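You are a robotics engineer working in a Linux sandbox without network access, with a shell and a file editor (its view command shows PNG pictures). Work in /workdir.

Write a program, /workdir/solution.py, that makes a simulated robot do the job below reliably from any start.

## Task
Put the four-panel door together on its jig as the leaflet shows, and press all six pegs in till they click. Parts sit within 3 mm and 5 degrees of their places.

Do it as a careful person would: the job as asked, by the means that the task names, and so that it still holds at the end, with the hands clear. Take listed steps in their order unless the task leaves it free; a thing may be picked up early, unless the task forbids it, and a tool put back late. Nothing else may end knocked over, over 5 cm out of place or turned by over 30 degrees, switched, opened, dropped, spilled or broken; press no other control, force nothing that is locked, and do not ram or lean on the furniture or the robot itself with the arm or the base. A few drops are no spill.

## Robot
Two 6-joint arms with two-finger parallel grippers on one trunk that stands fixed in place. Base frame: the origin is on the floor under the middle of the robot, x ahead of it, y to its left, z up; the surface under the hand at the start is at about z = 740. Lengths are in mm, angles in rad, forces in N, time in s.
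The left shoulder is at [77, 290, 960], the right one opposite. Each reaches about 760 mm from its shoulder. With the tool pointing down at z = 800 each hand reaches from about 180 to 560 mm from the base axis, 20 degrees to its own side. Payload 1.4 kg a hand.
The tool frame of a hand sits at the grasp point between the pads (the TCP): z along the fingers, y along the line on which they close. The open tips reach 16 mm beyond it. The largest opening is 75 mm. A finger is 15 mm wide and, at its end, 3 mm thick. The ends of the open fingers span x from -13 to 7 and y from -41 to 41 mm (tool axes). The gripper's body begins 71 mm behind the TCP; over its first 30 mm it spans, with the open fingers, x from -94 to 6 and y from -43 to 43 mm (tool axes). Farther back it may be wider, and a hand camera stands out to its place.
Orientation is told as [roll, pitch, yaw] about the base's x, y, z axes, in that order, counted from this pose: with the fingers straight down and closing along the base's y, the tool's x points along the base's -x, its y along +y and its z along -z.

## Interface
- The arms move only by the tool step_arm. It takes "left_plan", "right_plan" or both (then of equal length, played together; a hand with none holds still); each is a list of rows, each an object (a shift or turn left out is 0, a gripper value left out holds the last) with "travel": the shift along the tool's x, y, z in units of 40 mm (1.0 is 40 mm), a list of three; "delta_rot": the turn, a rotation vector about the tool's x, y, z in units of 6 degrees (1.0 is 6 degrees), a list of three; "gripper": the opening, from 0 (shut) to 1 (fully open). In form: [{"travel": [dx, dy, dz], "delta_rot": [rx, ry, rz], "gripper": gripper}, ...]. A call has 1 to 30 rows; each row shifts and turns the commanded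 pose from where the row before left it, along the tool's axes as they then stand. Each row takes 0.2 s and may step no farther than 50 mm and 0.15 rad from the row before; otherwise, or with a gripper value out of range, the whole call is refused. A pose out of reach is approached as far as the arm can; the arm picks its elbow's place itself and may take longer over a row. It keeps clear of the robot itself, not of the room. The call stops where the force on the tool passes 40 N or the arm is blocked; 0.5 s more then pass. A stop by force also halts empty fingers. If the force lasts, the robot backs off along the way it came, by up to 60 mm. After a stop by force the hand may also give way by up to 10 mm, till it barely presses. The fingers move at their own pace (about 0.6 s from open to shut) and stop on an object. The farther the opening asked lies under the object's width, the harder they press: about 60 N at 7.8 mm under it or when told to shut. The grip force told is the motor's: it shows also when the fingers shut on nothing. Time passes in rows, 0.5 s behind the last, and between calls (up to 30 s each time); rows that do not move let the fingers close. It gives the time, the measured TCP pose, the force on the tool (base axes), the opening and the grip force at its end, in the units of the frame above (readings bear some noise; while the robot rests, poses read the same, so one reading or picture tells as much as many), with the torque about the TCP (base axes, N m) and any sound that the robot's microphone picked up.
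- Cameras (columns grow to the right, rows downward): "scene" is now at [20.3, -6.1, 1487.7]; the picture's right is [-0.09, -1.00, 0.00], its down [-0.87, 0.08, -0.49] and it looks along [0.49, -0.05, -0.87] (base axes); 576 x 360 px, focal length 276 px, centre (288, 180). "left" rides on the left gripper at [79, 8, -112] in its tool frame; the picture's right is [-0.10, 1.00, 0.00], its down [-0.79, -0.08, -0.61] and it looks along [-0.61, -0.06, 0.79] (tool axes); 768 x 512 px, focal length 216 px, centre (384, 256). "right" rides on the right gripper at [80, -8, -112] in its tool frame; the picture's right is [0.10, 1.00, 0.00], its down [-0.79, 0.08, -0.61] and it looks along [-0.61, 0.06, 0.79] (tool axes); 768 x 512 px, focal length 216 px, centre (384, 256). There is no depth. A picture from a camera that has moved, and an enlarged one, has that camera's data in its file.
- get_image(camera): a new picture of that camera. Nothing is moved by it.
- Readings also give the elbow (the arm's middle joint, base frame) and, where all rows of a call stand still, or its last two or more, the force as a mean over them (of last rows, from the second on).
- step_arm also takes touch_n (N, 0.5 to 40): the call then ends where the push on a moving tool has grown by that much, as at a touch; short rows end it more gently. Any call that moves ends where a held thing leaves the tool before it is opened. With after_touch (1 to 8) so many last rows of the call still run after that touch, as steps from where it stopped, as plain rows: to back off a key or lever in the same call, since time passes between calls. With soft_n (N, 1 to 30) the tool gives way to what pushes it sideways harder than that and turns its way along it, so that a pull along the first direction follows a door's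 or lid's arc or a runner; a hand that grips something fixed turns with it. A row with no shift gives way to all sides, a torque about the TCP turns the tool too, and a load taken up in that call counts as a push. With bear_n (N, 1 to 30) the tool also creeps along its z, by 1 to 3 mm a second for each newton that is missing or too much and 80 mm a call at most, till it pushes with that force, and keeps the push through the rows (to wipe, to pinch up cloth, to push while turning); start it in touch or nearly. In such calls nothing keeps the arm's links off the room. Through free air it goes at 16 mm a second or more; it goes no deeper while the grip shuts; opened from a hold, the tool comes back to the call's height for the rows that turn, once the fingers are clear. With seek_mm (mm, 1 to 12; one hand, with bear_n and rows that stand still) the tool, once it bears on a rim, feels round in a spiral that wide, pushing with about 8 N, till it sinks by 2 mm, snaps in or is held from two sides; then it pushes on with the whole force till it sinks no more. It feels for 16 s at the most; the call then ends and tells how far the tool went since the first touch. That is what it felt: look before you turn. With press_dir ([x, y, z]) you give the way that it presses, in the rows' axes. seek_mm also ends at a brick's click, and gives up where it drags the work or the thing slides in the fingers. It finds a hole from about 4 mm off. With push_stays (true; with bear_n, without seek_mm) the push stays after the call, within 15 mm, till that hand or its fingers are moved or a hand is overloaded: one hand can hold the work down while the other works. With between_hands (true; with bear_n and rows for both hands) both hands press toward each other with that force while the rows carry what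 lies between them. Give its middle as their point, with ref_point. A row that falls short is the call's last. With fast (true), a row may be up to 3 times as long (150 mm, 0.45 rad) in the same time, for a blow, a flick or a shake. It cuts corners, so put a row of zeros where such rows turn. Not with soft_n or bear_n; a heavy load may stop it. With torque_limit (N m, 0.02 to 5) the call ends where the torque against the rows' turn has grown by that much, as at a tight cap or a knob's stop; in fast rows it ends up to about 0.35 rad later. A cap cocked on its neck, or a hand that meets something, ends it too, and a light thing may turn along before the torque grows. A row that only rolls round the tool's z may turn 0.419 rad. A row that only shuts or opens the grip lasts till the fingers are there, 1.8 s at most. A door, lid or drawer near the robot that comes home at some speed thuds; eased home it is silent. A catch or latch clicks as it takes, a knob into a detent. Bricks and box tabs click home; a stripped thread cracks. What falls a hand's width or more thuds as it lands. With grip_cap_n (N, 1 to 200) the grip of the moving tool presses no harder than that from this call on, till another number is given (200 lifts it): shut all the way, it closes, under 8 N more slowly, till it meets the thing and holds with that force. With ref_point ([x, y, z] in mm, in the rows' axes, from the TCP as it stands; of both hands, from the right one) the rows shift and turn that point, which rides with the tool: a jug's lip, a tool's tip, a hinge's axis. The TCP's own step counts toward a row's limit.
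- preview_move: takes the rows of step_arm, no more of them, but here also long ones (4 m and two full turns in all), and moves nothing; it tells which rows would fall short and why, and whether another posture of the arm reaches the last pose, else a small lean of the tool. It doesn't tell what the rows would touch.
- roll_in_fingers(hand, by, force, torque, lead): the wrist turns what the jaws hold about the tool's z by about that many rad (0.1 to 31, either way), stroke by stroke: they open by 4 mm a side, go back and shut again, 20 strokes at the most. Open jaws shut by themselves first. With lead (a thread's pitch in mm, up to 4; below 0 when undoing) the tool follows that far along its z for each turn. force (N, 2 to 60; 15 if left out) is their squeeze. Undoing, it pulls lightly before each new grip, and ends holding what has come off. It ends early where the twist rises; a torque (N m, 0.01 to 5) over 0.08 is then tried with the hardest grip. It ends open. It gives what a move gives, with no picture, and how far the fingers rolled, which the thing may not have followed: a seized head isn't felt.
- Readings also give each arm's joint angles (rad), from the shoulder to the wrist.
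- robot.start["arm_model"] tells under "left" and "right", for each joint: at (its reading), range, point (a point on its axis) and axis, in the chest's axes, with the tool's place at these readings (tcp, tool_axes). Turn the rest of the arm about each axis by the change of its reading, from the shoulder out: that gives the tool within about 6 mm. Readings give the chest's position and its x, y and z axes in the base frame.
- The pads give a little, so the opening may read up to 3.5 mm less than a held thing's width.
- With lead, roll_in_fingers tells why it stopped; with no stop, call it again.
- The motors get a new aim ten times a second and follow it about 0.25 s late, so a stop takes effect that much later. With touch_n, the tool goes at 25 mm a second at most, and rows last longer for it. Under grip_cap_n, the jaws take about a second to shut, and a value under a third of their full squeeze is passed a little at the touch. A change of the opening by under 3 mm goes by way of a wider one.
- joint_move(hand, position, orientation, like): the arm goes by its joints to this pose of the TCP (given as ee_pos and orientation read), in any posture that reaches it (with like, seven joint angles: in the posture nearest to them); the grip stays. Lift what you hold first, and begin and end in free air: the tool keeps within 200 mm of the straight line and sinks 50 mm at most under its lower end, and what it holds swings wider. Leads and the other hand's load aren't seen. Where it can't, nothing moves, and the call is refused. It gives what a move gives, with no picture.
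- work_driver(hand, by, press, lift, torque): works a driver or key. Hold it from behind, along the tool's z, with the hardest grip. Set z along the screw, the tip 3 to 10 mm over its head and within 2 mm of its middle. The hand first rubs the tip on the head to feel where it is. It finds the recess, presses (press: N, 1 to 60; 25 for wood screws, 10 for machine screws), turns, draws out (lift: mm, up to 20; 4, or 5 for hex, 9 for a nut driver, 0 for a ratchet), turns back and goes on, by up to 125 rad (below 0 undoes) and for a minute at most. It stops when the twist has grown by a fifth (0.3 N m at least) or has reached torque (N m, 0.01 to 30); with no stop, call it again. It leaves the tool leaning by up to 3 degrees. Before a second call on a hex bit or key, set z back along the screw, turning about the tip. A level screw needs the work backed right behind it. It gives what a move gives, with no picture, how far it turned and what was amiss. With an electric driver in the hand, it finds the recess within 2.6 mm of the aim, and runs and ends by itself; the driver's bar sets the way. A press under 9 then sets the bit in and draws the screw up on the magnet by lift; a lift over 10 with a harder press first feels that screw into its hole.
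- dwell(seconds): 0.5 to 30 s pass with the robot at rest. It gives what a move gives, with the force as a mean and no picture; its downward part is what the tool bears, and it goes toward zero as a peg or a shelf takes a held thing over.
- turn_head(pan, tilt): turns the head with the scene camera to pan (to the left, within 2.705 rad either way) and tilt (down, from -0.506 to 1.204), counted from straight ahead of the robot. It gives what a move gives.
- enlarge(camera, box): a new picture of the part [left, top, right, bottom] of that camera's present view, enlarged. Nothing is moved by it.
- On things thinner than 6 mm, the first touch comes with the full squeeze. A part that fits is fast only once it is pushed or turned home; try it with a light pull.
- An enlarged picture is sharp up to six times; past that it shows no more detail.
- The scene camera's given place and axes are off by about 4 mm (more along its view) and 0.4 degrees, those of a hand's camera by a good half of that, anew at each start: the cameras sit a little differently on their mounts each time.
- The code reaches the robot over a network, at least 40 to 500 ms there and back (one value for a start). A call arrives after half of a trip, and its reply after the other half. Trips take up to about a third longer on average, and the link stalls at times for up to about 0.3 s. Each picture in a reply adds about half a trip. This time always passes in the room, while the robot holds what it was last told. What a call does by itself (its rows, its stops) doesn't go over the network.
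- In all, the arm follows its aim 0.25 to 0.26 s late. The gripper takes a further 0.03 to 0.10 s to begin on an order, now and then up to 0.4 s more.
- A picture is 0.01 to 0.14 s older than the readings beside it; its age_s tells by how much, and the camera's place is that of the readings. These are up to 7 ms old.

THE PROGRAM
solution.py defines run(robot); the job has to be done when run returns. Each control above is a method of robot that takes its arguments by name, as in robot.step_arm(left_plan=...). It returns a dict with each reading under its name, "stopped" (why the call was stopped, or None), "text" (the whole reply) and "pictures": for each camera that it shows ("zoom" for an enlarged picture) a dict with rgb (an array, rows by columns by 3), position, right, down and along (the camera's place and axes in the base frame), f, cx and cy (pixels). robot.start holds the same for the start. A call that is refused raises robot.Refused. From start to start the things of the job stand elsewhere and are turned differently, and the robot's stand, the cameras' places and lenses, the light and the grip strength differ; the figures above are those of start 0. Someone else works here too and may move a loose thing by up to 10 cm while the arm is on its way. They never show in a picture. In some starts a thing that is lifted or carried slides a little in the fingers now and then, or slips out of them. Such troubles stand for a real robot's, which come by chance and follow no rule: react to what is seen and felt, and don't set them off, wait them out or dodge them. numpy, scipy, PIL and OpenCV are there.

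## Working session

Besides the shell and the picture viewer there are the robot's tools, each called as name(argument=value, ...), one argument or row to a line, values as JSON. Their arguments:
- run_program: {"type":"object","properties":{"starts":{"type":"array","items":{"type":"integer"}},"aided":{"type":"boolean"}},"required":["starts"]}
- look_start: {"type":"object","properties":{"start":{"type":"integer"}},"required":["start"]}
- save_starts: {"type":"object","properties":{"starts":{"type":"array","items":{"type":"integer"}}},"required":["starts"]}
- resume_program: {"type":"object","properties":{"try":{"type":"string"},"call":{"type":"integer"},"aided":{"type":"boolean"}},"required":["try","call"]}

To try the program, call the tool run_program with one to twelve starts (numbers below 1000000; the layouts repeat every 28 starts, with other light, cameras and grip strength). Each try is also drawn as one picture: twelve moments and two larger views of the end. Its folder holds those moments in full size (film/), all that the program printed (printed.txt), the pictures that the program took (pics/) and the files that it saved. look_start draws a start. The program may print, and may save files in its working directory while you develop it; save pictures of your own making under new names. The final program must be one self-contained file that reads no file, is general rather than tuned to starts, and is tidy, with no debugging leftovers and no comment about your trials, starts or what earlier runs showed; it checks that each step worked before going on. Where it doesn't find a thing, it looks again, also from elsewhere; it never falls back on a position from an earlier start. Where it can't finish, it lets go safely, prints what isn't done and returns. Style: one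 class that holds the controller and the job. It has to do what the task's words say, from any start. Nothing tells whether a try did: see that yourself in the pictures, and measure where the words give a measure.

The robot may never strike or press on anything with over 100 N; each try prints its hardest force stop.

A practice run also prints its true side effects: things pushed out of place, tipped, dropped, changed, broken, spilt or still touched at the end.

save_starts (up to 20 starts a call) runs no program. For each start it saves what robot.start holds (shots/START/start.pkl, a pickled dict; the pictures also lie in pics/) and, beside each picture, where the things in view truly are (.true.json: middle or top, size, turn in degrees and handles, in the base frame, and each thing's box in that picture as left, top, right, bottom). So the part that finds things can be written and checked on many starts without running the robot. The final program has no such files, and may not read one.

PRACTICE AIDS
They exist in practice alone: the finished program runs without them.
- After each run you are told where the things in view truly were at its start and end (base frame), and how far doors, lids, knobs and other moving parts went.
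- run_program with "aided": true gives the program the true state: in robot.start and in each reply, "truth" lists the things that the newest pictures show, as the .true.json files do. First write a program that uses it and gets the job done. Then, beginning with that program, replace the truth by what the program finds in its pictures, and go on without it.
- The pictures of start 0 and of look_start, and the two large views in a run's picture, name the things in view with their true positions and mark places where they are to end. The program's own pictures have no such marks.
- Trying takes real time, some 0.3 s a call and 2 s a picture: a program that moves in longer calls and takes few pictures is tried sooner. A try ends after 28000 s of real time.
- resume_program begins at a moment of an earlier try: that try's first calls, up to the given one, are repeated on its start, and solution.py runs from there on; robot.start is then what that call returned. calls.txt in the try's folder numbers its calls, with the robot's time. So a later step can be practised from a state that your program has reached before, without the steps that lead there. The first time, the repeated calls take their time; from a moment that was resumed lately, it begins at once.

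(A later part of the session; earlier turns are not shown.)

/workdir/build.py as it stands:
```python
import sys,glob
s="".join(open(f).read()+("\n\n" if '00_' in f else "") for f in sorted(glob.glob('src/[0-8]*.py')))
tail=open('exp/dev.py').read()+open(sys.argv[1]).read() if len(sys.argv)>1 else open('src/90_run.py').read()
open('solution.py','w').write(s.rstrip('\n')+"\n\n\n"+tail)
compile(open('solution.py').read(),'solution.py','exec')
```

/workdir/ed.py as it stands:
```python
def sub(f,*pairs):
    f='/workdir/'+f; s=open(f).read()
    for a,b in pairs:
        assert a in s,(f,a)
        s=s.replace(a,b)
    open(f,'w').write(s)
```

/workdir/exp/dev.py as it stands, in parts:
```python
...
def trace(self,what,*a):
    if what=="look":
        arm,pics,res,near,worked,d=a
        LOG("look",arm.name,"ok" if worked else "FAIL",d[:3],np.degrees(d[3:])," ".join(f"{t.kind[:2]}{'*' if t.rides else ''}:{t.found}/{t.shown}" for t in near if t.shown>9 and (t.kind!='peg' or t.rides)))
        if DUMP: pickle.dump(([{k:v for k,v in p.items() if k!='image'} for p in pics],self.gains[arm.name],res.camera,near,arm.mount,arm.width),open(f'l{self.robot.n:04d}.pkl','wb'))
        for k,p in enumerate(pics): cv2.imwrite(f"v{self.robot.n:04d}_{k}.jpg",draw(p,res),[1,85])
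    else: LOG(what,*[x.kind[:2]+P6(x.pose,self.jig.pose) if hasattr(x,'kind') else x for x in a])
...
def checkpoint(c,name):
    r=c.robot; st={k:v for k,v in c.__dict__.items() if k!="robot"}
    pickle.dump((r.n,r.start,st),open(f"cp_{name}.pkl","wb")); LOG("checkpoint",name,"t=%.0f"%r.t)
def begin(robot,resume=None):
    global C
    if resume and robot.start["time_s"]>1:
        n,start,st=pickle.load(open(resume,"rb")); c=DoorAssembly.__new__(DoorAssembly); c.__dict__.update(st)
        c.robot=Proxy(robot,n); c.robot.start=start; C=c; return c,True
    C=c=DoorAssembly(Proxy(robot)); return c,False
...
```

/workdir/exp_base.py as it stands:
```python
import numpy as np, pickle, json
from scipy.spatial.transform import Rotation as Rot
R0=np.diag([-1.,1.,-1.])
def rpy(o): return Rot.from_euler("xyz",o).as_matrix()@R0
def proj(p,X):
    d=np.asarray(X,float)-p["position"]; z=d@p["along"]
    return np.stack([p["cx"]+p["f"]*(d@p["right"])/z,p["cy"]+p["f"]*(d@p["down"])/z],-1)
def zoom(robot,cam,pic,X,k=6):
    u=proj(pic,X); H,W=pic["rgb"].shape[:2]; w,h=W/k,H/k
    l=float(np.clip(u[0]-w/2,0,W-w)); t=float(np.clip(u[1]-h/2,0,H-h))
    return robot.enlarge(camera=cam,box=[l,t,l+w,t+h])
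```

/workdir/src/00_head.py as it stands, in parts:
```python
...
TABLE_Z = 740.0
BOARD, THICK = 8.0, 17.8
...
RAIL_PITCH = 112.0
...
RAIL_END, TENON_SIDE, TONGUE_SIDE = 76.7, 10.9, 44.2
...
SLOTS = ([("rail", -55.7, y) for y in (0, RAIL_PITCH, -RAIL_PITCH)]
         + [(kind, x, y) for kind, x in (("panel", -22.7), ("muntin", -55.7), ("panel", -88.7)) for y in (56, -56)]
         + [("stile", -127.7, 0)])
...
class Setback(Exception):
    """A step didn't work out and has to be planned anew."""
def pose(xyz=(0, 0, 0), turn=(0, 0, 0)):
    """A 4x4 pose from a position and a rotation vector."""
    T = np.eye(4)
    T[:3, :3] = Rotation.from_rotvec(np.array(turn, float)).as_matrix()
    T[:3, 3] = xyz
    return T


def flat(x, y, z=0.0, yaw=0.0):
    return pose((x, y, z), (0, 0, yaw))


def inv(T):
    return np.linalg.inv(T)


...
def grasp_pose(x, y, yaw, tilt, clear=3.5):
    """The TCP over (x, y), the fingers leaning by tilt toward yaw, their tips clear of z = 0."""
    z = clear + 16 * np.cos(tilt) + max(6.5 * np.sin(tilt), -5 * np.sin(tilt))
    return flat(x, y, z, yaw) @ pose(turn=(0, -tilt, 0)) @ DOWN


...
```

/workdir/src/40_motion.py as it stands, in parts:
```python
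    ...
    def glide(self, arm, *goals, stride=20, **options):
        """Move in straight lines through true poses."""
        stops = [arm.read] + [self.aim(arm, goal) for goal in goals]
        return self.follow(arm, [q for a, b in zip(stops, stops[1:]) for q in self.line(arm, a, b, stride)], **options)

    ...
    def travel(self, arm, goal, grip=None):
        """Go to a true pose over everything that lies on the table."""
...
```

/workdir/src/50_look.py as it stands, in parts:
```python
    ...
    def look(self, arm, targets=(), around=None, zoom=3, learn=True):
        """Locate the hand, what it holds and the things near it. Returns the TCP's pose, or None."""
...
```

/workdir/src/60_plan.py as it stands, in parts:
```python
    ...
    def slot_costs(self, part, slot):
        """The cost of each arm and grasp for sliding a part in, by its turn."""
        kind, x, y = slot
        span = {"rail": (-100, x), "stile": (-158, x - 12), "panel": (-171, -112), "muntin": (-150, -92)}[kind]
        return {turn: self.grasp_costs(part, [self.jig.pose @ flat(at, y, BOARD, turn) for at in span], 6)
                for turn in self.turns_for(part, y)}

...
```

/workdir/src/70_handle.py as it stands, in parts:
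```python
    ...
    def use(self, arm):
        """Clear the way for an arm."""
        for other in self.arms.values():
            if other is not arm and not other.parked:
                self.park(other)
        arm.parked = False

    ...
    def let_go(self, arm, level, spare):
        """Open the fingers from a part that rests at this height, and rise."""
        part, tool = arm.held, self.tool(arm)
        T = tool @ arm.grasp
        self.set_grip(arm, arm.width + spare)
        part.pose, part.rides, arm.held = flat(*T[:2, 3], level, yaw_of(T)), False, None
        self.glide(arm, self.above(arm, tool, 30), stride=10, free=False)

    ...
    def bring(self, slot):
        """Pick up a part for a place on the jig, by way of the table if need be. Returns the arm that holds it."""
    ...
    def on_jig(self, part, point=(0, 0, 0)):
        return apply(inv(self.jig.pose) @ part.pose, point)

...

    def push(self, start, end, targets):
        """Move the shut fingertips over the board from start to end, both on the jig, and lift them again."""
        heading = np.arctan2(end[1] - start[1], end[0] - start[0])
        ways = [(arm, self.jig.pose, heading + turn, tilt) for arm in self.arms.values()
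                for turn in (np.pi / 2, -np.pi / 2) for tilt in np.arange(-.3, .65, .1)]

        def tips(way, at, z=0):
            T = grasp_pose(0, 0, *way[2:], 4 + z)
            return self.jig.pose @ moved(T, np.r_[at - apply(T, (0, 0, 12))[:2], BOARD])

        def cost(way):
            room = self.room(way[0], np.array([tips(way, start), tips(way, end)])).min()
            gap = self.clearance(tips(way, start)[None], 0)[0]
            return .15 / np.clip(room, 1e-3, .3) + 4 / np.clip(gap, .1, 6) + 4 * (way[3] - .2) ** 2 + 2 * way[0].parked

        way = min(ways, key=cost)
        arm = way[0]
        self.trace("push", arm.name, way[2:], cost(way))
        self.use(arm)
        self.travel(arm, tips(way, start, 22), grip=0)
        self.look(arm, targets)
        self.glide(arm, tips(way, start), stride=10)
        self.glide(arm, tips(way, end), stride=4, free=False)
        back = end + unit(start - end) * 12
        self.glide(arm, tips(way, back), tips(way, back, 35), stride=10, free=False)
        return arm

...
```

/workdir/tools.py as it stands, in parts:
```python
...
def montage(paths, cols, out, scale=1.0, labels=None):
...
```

```bash
cd /workdir && cat runs/023_start22/log.txt | cut -c1-230; python3 - <<'E'
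from tools import *
f=sorted(glob.glob('runs/023_start22/v*.jpg')); f=[f[0],f[1],f[3],f[-1]]
montage(f,2,'tmp/m.png',1,[x[-11:-6] for x in f])
E
```

```text
[239] look right ok [-0.2  0.5 -1.5] [-0.5 -0.2 -0.1] ji:289/295 ra:120/121 ra:71/77 ra:89/97 ra:55/78 mu:21/23 pa:14/14 pa:37/39 mu:24/31 pa:27/35 st:162/170
[239] tips [array([-132.6, -113.8]), array([-132.7,    1.8]), array([-132.9,  118.8])] front [array([   9.1, -112.9]), array([9. , 0.3]), array([  8.7, 113.5])]
[242] look left ok [0.3 0.2 1. ] [-0.2 -0.2  0.1] ji:288/294 ra:102/102 ra:41/74 ra:96/99 ra:49/78 mu:27/29 pa:18/18 pa:33/36 mu:18/21 pa:28/36 st:137/142
[242] tips [array([-132.6, -113.7]), array([-132.7,    2. ]), array([-133. ,  118.6])] front [array([   9.1, -112.9]), array([9. , 0.3]), array([  8.6, 113.4])]
[244] look left ok [-1.   0.6 -1.4] [ 0.3  0.4 -0.1] ji:322/343 ra:121/121 ra:73/80 ra:87/98 ra:73/83 mu:39/42 pa:29/36 mu:28/34 pa:27/36 st:130/134
[244] tips [array([-132.6, -113.9]), array([-132.5,    1.9]), array([-132.7,  118.6])] front [array([   9.1, -113.1]), array([9.2, 0.1]), array([  8.9, 113.1])]
[246] look left ok [-0.   0.8 -0.8] [0.  0.1 0. ] ji:181/219 ra:85/85 ra:41/64 ra:93/101 ra:54/69 mu:21/23 pa:21/21 pa:31/36 mu:16/17 pa:19/20 pa:32/39 st:161/167
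[246] tips [array([-132.7, -113.7]), array([-132.7,    1.9]), array([-132.9,  118.8])] front [array([   9. , -113.1]), array([9. , 0.1]), array([  8.7, 113.1])]
[246] push left (np.float64(0.0), np.float64(0.2)) 1.1909000062727624
[248] look left ok [-0.1 -0.4 -0.6] [ 0.2 -0.2  0. ] ji:243/264 ra:31/69 ra:55/62 ra:52/58 mu:18/18 pa:43/44 pa:47/54 mu:23/24 pa:27/33 st:67/72
[253] look left ok [0.5 1.2 0.1] [-0.1  0.1  0.2] ji:297/302 ra:107/108 ra:41/76 ra:83/95 ra:69/77 mu:23/28 pa:35/37 mu:19/21 pa:6/10 pa:32/53 st:137/143
[253] tips [array([-132.6, -113.6]), array([-132.8,    1.2]), array([-133. ,  112.2])] front [array([   9.1, -113.1]), array([8.9, 0.2]), array([  8.7, 113.2])]
[253] push right (np.float64(0.0), np.float64(0.2)) 3.1666666666666665
[256] look right ok [ 0.7 -0.2  0.6] [-0.1  0.2 -0.1] ji:271/278 ra:89/89 ra:49/60 ra:60/62 ra:48/76 mu:24/25 pa:23/23 pa:35/37 mu:25/29 pa:42/44 pa:50/57
[261] look right ok [ 0.   0.4 -0.1] [-0.1 -0.1 -0.1] ji:312/317 ra:121/121 ra:73/78 ra:86/96 ra:61/76 mu:17/20 pa:13/13 pa:34/36 mu:21/30 pa:43/53 st:166/171
[261] tips [array([-132.7, -110.6]), array([-132.7,    0.8]), array([-132.8,  112.1])] front [array([   9., -113.]), array([9. , 0.2]), array([  8.9, 113.3])]
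[261] checkpoint 9 t=603
[261] route ('stile', -127.7, 0) inf left [476.3 204.2] [ 0.   0.  20.2] [-0.  -0.4 -0.9] False
```

View /workdir/tmp/m.png

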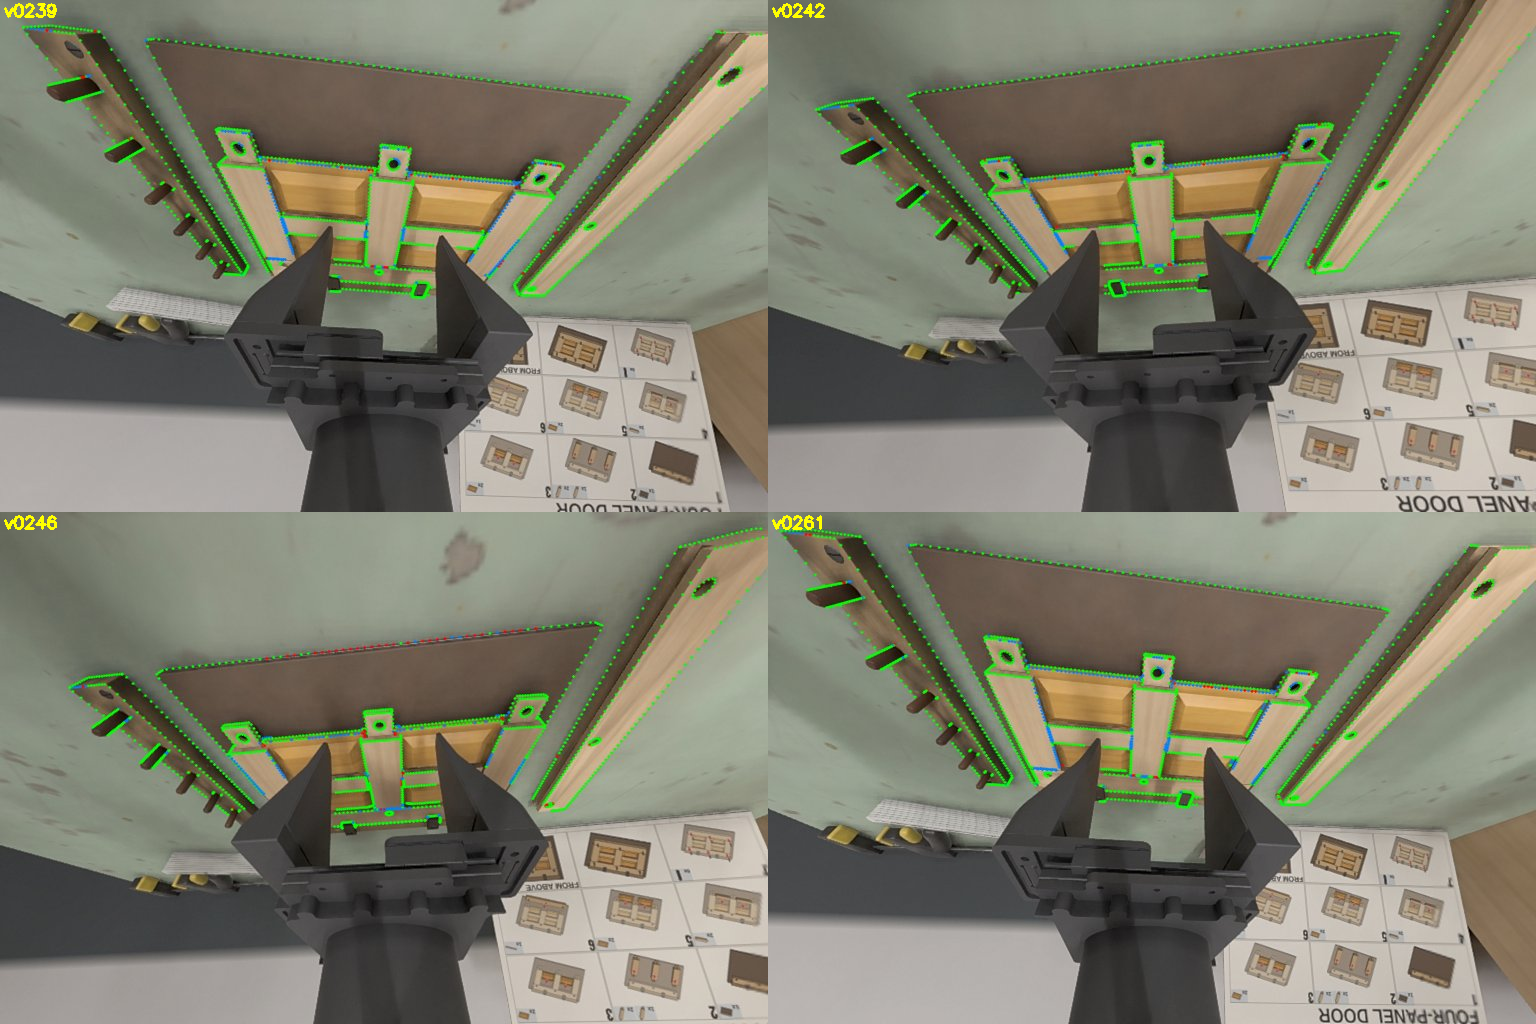

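```bash
cd /workdir && python3 - <<'E'
from ed import sub
sub('src/60_plan.py',('"stile": (-158, x - 12)','"stile": (-158, -147)'))
sub('src/70_handle.py',('''    def push(self, start''','''    def enter_stile(self, arm):
        """Lead the stile aslant onto the three tenons, one after the other. Each that is in follows it sideways."""
        part, rails = arm.held, self.rails()
        side = 1 if inv(arm.grasp)[1, 3] > 0 else -1
        tips = [self.on_jig(rail, (-RAIL_END, 0, 0)) for rail in rails]

        def goal(k, depth, aside, slant, z=-.5):
            T = flat(tips[k + 1][0] + depth, tips[k + 1][1] + aside, BOARD + z, side * np.radians(slant))
            return self.jig.pose @ T @ flat(-17, -k * RAIL_PITCH) @ inv(arm.grasp)

        def mortise(k):
            return self.on_jig(part, (17, k * RAIL_PITCH, 0)) - tips[k + 1]

        self.travel(arm, goal(-side, -8, 0, 4, 25))
        self.look(arm)
        self.glide(arm, goal(-side, -6, 0, 4, 6))
        self.look(arm)
        self.glide(arm, goal(-side, -6, 0, 4, -1.5), stride=5, free=False)
        for k, slant, deep, last in ((-side, 4, 11.5, 4), (0, 3.6, 10.5, 3.2), (side, 2.4, 11.5, 0)):
            offset = 0
            for aside in (0, 0, .8, -.8, 0, 1.6, -1.6, .8, -.8, 2.4, -2.4):
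                for _ in range(4):
                    self.glide(arm, goal(k, 3.5, aside + offset, slant), stride=2, free=False)
                    self.look(arm, learn=False)
                    miss = mortise(k)[1] - aside
                    self.trace("  at", k, aside, offset, mortise(k), part)
                    if abs(miss) < .5:
                        break
                    offset -= .8 * miss
                self.glide(arm, goal(k, deep, aside + offset, last), stride=2, free=False)
                self.look(arm, learn=False)
                self.trace("tapped", k, mortise(k), part)
                if mortise(k)[0] > 7.6:
                    break
            else:
                raise Setback("the stile doesn't go onto the tenons")
        self.let_go(arm, TABLE_Z + BOARD, 6)

    def push(self, start'''))
E
cat > exp/e13.py <<'E'
def run(robot):
    c,res=begin(robot,"/workdir/runs/023_start22/cp_9.pkl")
    rails=c.rails()
    a=c.bring(SLOTS[9]); part=a.held
    c.enter_stile(a)
    checkpoint(c,"10")
    c.push(np.array([-168.,0]),np.array([-127.7-20+10,0]),[part])
    part.pose=c.jig.pose@flat(-127.7,0,BOARD); part.placed=True
    a=c.arms["left"]; c.use(a); c.travel(a,c.jig.pose@grasp_pose(-95,0,0,.2,70),grip=75); c.look(a,[part]+rails); c.trace("end",part,*rails)
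    checkpoint(c,"11")
DUMP=True
E
python3 build.py exp/e13.py; tail -2 runs/023_start22/calls.txt
```

```text
260 602.7 s step_arm
261 603.2 s get_image
```

resume_program(
  try="023_start22",
  call=261,
)

```text
start 22: the program ran to its end; ended at 727 s after 58 calls; force stops 0; side effects: none; picture: runs/024_start22/film.png
truly, at the start (base frame, mm): end rail middle [535.0, 273.0, 749.0], turned 88.0 degrees; lock rail middle [502.0, 481.0, 749.0], turned 62.0 degrees; end rail middle [444.0, 364.0, 749.0], turned -86.0 degrees; short muntin middle [295.0, -58.0, 749.0], turned -30.0 degrees; raised panel middle [326.0, -279.0, 749.0], turned 10.0 degrees; raised panel middle [581.0, -527.0, 749.0], turned 102.0 degrees; short muntin middle [591.0, -282.0, 749.0], turned -67.0 degrees; raised panel middle [444.0, -329.0, 749.0], turned 156.0 degrees; raised panel middle [569.0, -401.0, 749.0], turned -2.0 degrees; loose door stile middle [476.0, 204.0, 749.0], turned -174.0 degrees; walnut peg middle [406.0, -194.0, 761.0], turned -90.0 degrees; walnut peg middle [442.0, -194.0, 761.0], turned -90.0 degrees; walnut peg middle [478.0, -194.0, 761.0], turned -90.0 degrees; walnut peg middle [514.0, -194.0, 761.0], turned -90.0 degrees; walnut peg middle [550.0, -194.0, 761.0], turned -90.0 degrees; door jig middle [497.0, 0.0, 756.0], turned -90.0 degrees
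truly, at the end (base frame, mm): end rail middle [500.0, -113.0, 758.0], turned 91.0 degrees; lock rail middle [500.0, -1.0, 758.0], turned 90.0 degrees; end rail middle [500.0, 111.0, 758.0], turned -90.0 degrees; short muntin middle [501.0, 56.0, 758.0], turned -90.0 degrees; raised panel middle [534.0, -56.0, 758.0], turned 90.0 degrees; raised panel middle [468.0, -57.0, 758.0], turned -90.0 degrees; short muntin middle [501.0, -56.0, 758.0], turned 90.0 degrees; raised panel middle [534.0, 56.0, 758.0], turned -90.0 degrees; raised panel middle [468.0, 55.0, 758.0], turned 90.0 degrees; loose door stile middle [428.0, -1.0, 758.0], turned -90.0 degrees; walnut peg middle [406.0, -194.0, 761.0], turned -90.0 degrees; walnut peg middle [442.0, -194.0, 761.0], turned -90.0 degrees; walnut peg middle [478.0, -194.0, 761.0], turned -90.0 degrees; walnut peg middle [514.0, -194.0, 761.0], turned -90.0 degrees; walnut peg middle [550.0, -194.0, 761.0], turned -90.0 degrees; walnut peg middle [586.0, -194.0, 761.0], turned -90.0 degrees
```

```bash
cd /workdir && ls && wc -l src/*.py && cat src/00_head.py src/10_init.py
```

```text
build.py
ed.py
exp
exp_base.py
pics
plot.py
runs
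shots
solution.py
src
start0
t1.py
t10.py
t11.py
t12.py
t13.py
t14.py
t15.py
t16.py
t2.py
t3.py
t4.py
t5.py
t6.py
t7.py
t8.py
t9.py
tmp
tools.py
vt.py
  195 src/00_head.py
   33 src/10_init.py
  254 src/20_vision.py
   34 src/30_kin.py
  130 src/40_motion.py
  113 src/50_look.py
   79 src/60_plan.py
  211 src/70_handle.py
 1049 total
"""Assemble the four-panel door on its jig and peg it.

Every part is found by fitting its edges to the pictures. The hand cameras are
located against the jig and the parts in the same way, so all moves are made in
one frame that does not depend on the arms' own readings.
"""
import itertools
from types import SimpleNamespace

import cv2
import numpy as np
from scipy.linalg import block_diag
from scipy.spatial.transform import Rotation

HANDS = ("left", "right")
TABLE_Z = 740.0
BOARD, THICK = 8.0, 17.8
DOOR_TOP = BOARD + THICK
PEG_LENGTH, PEG_RADIUS = 34.0, 4.0
RAIL_PITCH = 112.0
HOLE_INSET = 9.3
RACK_PITCH = 36.0
RAIL_END, TENON_SIDE, TONGUE_SIDE = 76.7, 10.9, 44.2
# The parts in the leaflet's order, with the places of their middles on the jig.
SLOTS = ([("rail", -55.7, y) for y in (0, RAIL_PITCH, -RAIL_PITCH)]
         + [(kind, x, y) for kind, x in (("panel", -22.7), ("muntin", -55.7), ("panel", -88.7)) for y in (56, -56)]
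         + [("stile", -127.7, 0)])

# The arms: shoulder offset, upper arm, forearm and its kink, wrist link, TCP from the wrist centre.
SHOULDER, UPPER_ARM, FOREARM, KINK, WRIST_LINK = 20.0, 264.0, 252.2, 0.2402, 74.0
TOOL = np.array([44.0, 0, 166.4])
# The robot's stand (front, side, top), and balls round the hand (middle and radius) that keep clear of it.
STAND = np.array([135, 417, 893])
BALLS = np.array([(-43, 26, -123, 78), (-43, -26, -123, 78), (66, 0, -165, 42), (-35, 0, -43, 80)])
DOWN = np.diag([-1.0, 1, -1, 1])
# The joints: how far they trail a command backward and forward, their least step, their play.
LAG = np.array([[-4, -15, -6, -8, -8, -7], [4, 9, 6, 8, 8, 7]]) * 1e-3
LEAST_TURN = np.array([1.5, 3, 4, 3.5, 2.5, 2.5]) * 1e-3
BACKLASH = .002
JOINT_OFFSET = np.array([.012, .02, .02, .05, .04, .04])
CRUISE_Z = 840.0
LEVER = np.array([1, 1, 1, 150, 150, 150])

# How far a thing's pose is doubted, in its own axes. A rail on the jig swings about its tenon.
RESTING = np.diag([1, 1, 0, 0, 0, .015])
TOUCHED = np.diag([4, 4, 0, 0, 0, .08])
SWINGS = np.diag([1.5, .5, 0, 0, 0, .025])
SWINGS[1, 5] = -62 * SWINGS[5, 5]
HELD = np.diag([2, 1.5, 1, .01, .02, .02])

# Materials: log(R/G), log(B/G) and log(G), in light that shows the gripper neutral.
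TABLE, MAT, WOOD, ORANGE, FENCE, RACK, PEG, METAL, HOLE, GRIPPER = range(10)
COLOUR = np.array([[-.09, -.15, 0], [.18, -.19, -.75], [.18, -.30, 0], [.33, -.78, -.15],
                   [.19, -.36, -.25], [.17, -.33, -.65], [.40, -.28, -.95], [.08, -.04, -1.0],
                   [.20, -.35, -.8], [0, 0, -1.05]])
SPREAD = np.array([[.05, .06], [.05, .06], [.06, .10], [.08, .18], [.06, .10], [.08, .13],
                   [.13, .13], [.10, .10], [.20, .25], [.05, .06]])


class Setback(Exception):
    """A step didn't work out and has to be planned anew."""


def pose(xyz=(0, 0, 0), turn=(0, 0, 0)):
    """A 4x4 pose from a position and a rotation vector."""
    T = np.eye(4)
    T[:3, :3] = Rotation.from_rotvec(np.array(turn, float)).as_matrix()
    T[:3, 3] = xyz
    return T


def flat(x, y, z=0.0, yaw=0.0):
    return pose((x, y, z), (0, 0, yaw))


def inv(T):
    return np.linalg.inv(T)


def apply(T, points):
    return np.asarray(points, float) @ T[:3, :3].T + T[:3, 3]


def yaw_of(T):
    return np.arctan2(T[1, 0] - T[0, 1], T[0, 0] + T[1, 1])


def wrap(angle):
    return (angle + np.pi) % (2 * np.pi) - np.pi


def unit(v):
    return v / (np.linalg.norm(v, axis=-1, keepdims=True) + 1e-12)


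def twist(A, B):
    """Shift and rotation vector that lead from pose A to pose B, in base axes."""
    return np.r_[B[:3, 3] - A[:3, 3], Rotation.from_matrix(B[:3, :3] @ A[:3, :3].T).as_rotvec()]


def moved(T, change):
    """Pose T shifted and turned about its own origin, in base axes."""
    out = pose(T[:3, 3] + change[:3], change[3:] if len(change) > 3 else (0, 0, 0))
    out[:3, :3] = out[:3, :3] @ T[:3, :3]
    return out


def thing(kind, T, doubt=None, rides=False):
    return SimpleNamespace(kind=kind, pose=T, doubt=doubt, rides=rides, found=0, shown=0,
                           groove=0, placed=False)


def grasp_pose(x, y, yaw, tilt, clear=3.5):
    """The TCP over (x, y), the fingers leaning by tilt toward yaw, their tips clear of z = 0."""
    z = clear + 16 * np.cos(tilt) + max(6.5 * np.sin(tilt), -5 * np.sin(tilt))
    return flat(x, y, z, yaw) @ pose(turn=(0, -tilt, 0)) @ DOWN


def grasps(width, heading, offsets):
    """The ways to grip a part across its width, and what each costs."""
    table = [(d, heading + turn, tilt) for d in offsets for turn in (0, np.pi) for tilt in np.arange(-.4, .85, .1)]
    return SimpleNamespace(
        width=width, cost=np.array([abs(d - offsets[0]) / 30 + (tilt - .3) ** 2 * 4 for d, _, tilt in table]),
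        poses=np.array([grasp_pose(d * np.cos(yaw), d * np.sin(yaw), yaw, tilt) for d, yaw, tilt in table]))


def block(material, lower, z0, z1, upper=None):
    """A solid between two rectangles (x0, x1, y0, y1) at heights z0 and z1."""
    corners = [(r[i], r[j], z) for r, z in ((lower, z0), (upper or lower, z1))
               for i, j in ((0, 2), (1, 2), (1, 3), (0, 3))]
    return material, np.array(corners, float)


def centred(a, b):
    return -a / 2, a / 2, -b / 2, b / 2


def shape(blocks, holes=()):
    """Face planes and edge samples of a thing made of blocks, with round holes on top."""
    faces = ((0, 3, 2, 1), (4, 5, 6, 7), (0, 1, 5, 4), (1, 2, 6, 5), (2, 3, 7, 6), (3, 0, 4, 7))
    planes, edges = [], []
    for _, c in blocks:
        normals = [unit(np.cross(c[f[2]] - c[f[0]], c[f[3]] - c[f[1]])) for f in faces]
        planes.append([np.r_[n, -n @ c[list(f)].mean(0)] for n, f in zip(normals, faces)])
        for (f, n), (g, m) in itertools.combinations(zip(faces, normals), 2):
            ends = sorted(set(f) & set(g))
            if len(ends) == 2:
                a, b = c[ends]
                length = np.linalg.norm(b - a)
                count = int(length / min(1.5 + length / 60, 5))
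                edges += [np.r_[a + (b - a) * (k + .5) / count, unit(b - a), n, m] for k in range(count)]
    ring = np.linspace(0, 2 * np.pi, 14, endpoint=False)
    rims = [(x + r * np.cos(a), y + r * np.sin(a), z, -np.sin(a), np.cos(a), 0)
            for x, y, z, r in holes for a in ring]
    return SimpleNamespace(planes=np.array(planes), materials=np.array([m for m, _ in blocks]),
                           edges=np.array(edges), rims=np.array(rims).reshape(-1, 6),
                           corners=np.vstack([c for _, c in blocks]))


def stile_holes(x, z):
    return [(x, k * RAIL_PITCH, z, 4.05) for k in (-1, 0, 1)]


# Parts lie with x pointing the way they are slid in; a one-sided rail has its groove at +y.
# The jig's origin is on the table, under the middle of the fixed stile's grooved face.
SHAPES = {
    "jig": shape([block(MAT, (-174, 54.5, -150, 150), 0, BOARD),
                  block(WOOD, (0, 34.1, -129, 129), BOARD, DOOR_TOP),
                  block(FENCE, (34.1, 52.5, -134.7, 134.7), BOARD, DOOR_TOP + .3),
                  block(METAL, (23.8, 51, 48.5, 63.5), DOOR_TOP + .3, 31.8),
                  block(METAL, (23.8, 51, -63.5, -48.5), DOOR_TOP + .3, 31.8)],
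                 stile_holes(HOLE_INSET, DOOR_TOP)),
    "rack": shape([block(RACK, centred(227.6, 27.7), 0, 15.2)]),
    "stile": shape([block(WOOD, centred(34.1, 258), 0, THICK)], stile_holes(17 - HOLE_INSET, THICK)),
    "rail": shape([block(WOOD, centred(109.2, 33.7), 0, THICK), block(WOOD, centred(153.4, 21.8), 6.6, 11.3)],
                  [(x, 0, 11.3, 4.4) for x in (-65, 65)]),
    "muntin": shape([block(WOOD, centred(21.7, 77), 0, THICK), block(WOOD, centred(9.3, 88.2), 6.6, 11.3)]),
    "panel": shape([block(ORANGE, centred(54.7, 88.5), 6.8, 11.2),
                    block(ORANGE, centred(41, 75), 11.2, THICK, centred(27, 60)),
                    block(ORANGE, centred(27, 60), 0, 6.8, centred(41, 75))]),
    "peg": shape([block(PEG, centred(6.4, 6.4), 0, PEG_LENGTH)]),
    "finger": shape([block(GRIPPER, (-32, 8, -1, 9), -10, 18, (-6, 8, -1, 4)),
                     block(GRIPPER, (-70, 13, 2, 27), -62, -10, (-32, 8, -1, 9)),
                     block(GRIPPER, (-70, 13, 2, 27), -100, -62)]),
    "palm": shape([block(GRIPPER, (-94, 8, -48, 48), -220, -60)]),
}

GRASPS = {"rail": grasps(33.7, 0, (-8, 10, -25, 28, -42)), "stile": grasps(34.1, np.pi / 2, (0, -30, -56, 30, 56)),
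          "panel": grasps(54.7, np.pi / 2, (0, -12, 12, -24)), "muntin": grasps(21.7, np.pi / 2, (0, -14, 14, -27))}

# Points of a finger (y from its pad) and of the hand's body, in tool axes.
FINGER = np.array([(6.5, 3.5, 13), (-5, 3.5, 13), (6.5, 0, 13), (-5, 0, 13), (6.5, 5, 0), (-18, 5, 0), (-18, 0, 0),
                   (6.5, 10, -20), (-35, 10, -20)])
BODY = np.array([(x, side * y, z) for side in (-1, 0, 1)
                 for x, y, z in ((98, 28, -97), (113, 28, -117), (60, 28, -85), (-94, 43, -71), (6, 43, -71))])
class DoorAssembly:
    """Controller and job."""

    def __init__(self, robot):
        self.robot = robot
        self.things = []
        self.arms = {}
        for name in HANDS:
            model = robot.start["arm_model"][name]
            self.arms[name] = SimpleNamespace(
                name=name, side=1 if name == "right" else -1, limits=np.delete(model["range"], 2, 0),
                base=np.r_[model["point"][0][:2], 0] + robot.start["chest position"], read=None,
                lag=LAG.copy(), way=np.zeros(6, int), slack=np.zeros(6),
                looks=[], travelled=0.0, held=None, grasp=None, parked=False)
        self.note(robot.start)
        self.gains = {name: self.colour_cast(p["rgb"]) for name, p in robot.start["pictures"].items()}
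        for arm in self.arms.values():
            arm.command = arm.read.copy()
            arm.mount = inv(arm.read) @ self.camera_pose(robot.start["pictures"][arm.name])

    def note(self, reply):
        """Take over the readings of a reply."""
        for name, arm in self.arms.items():
            read = pose(reply[name + "_ee_pos"])
            read[:3, :3] = Rotation.from_euler("xyz", reply[name + "_orientation"]).as_matrix() @ DOWN[:3, :3]
            q = self.joints(arm, read)[0]
            if arm.read is not None:
                arm.travelled += np.linalg.norm(twist(arm.read, read) * LEVER)
                arm.slack = np.clip(arm.slack + (q - arm.q) / BACKLASH, -1, 1)
            arm.read, arm.q = read, q
            arm.width = reply[name + "_gripper_width"]
            arm.force = np.array(reply[name + "_wrist_force"])
        return reply
```

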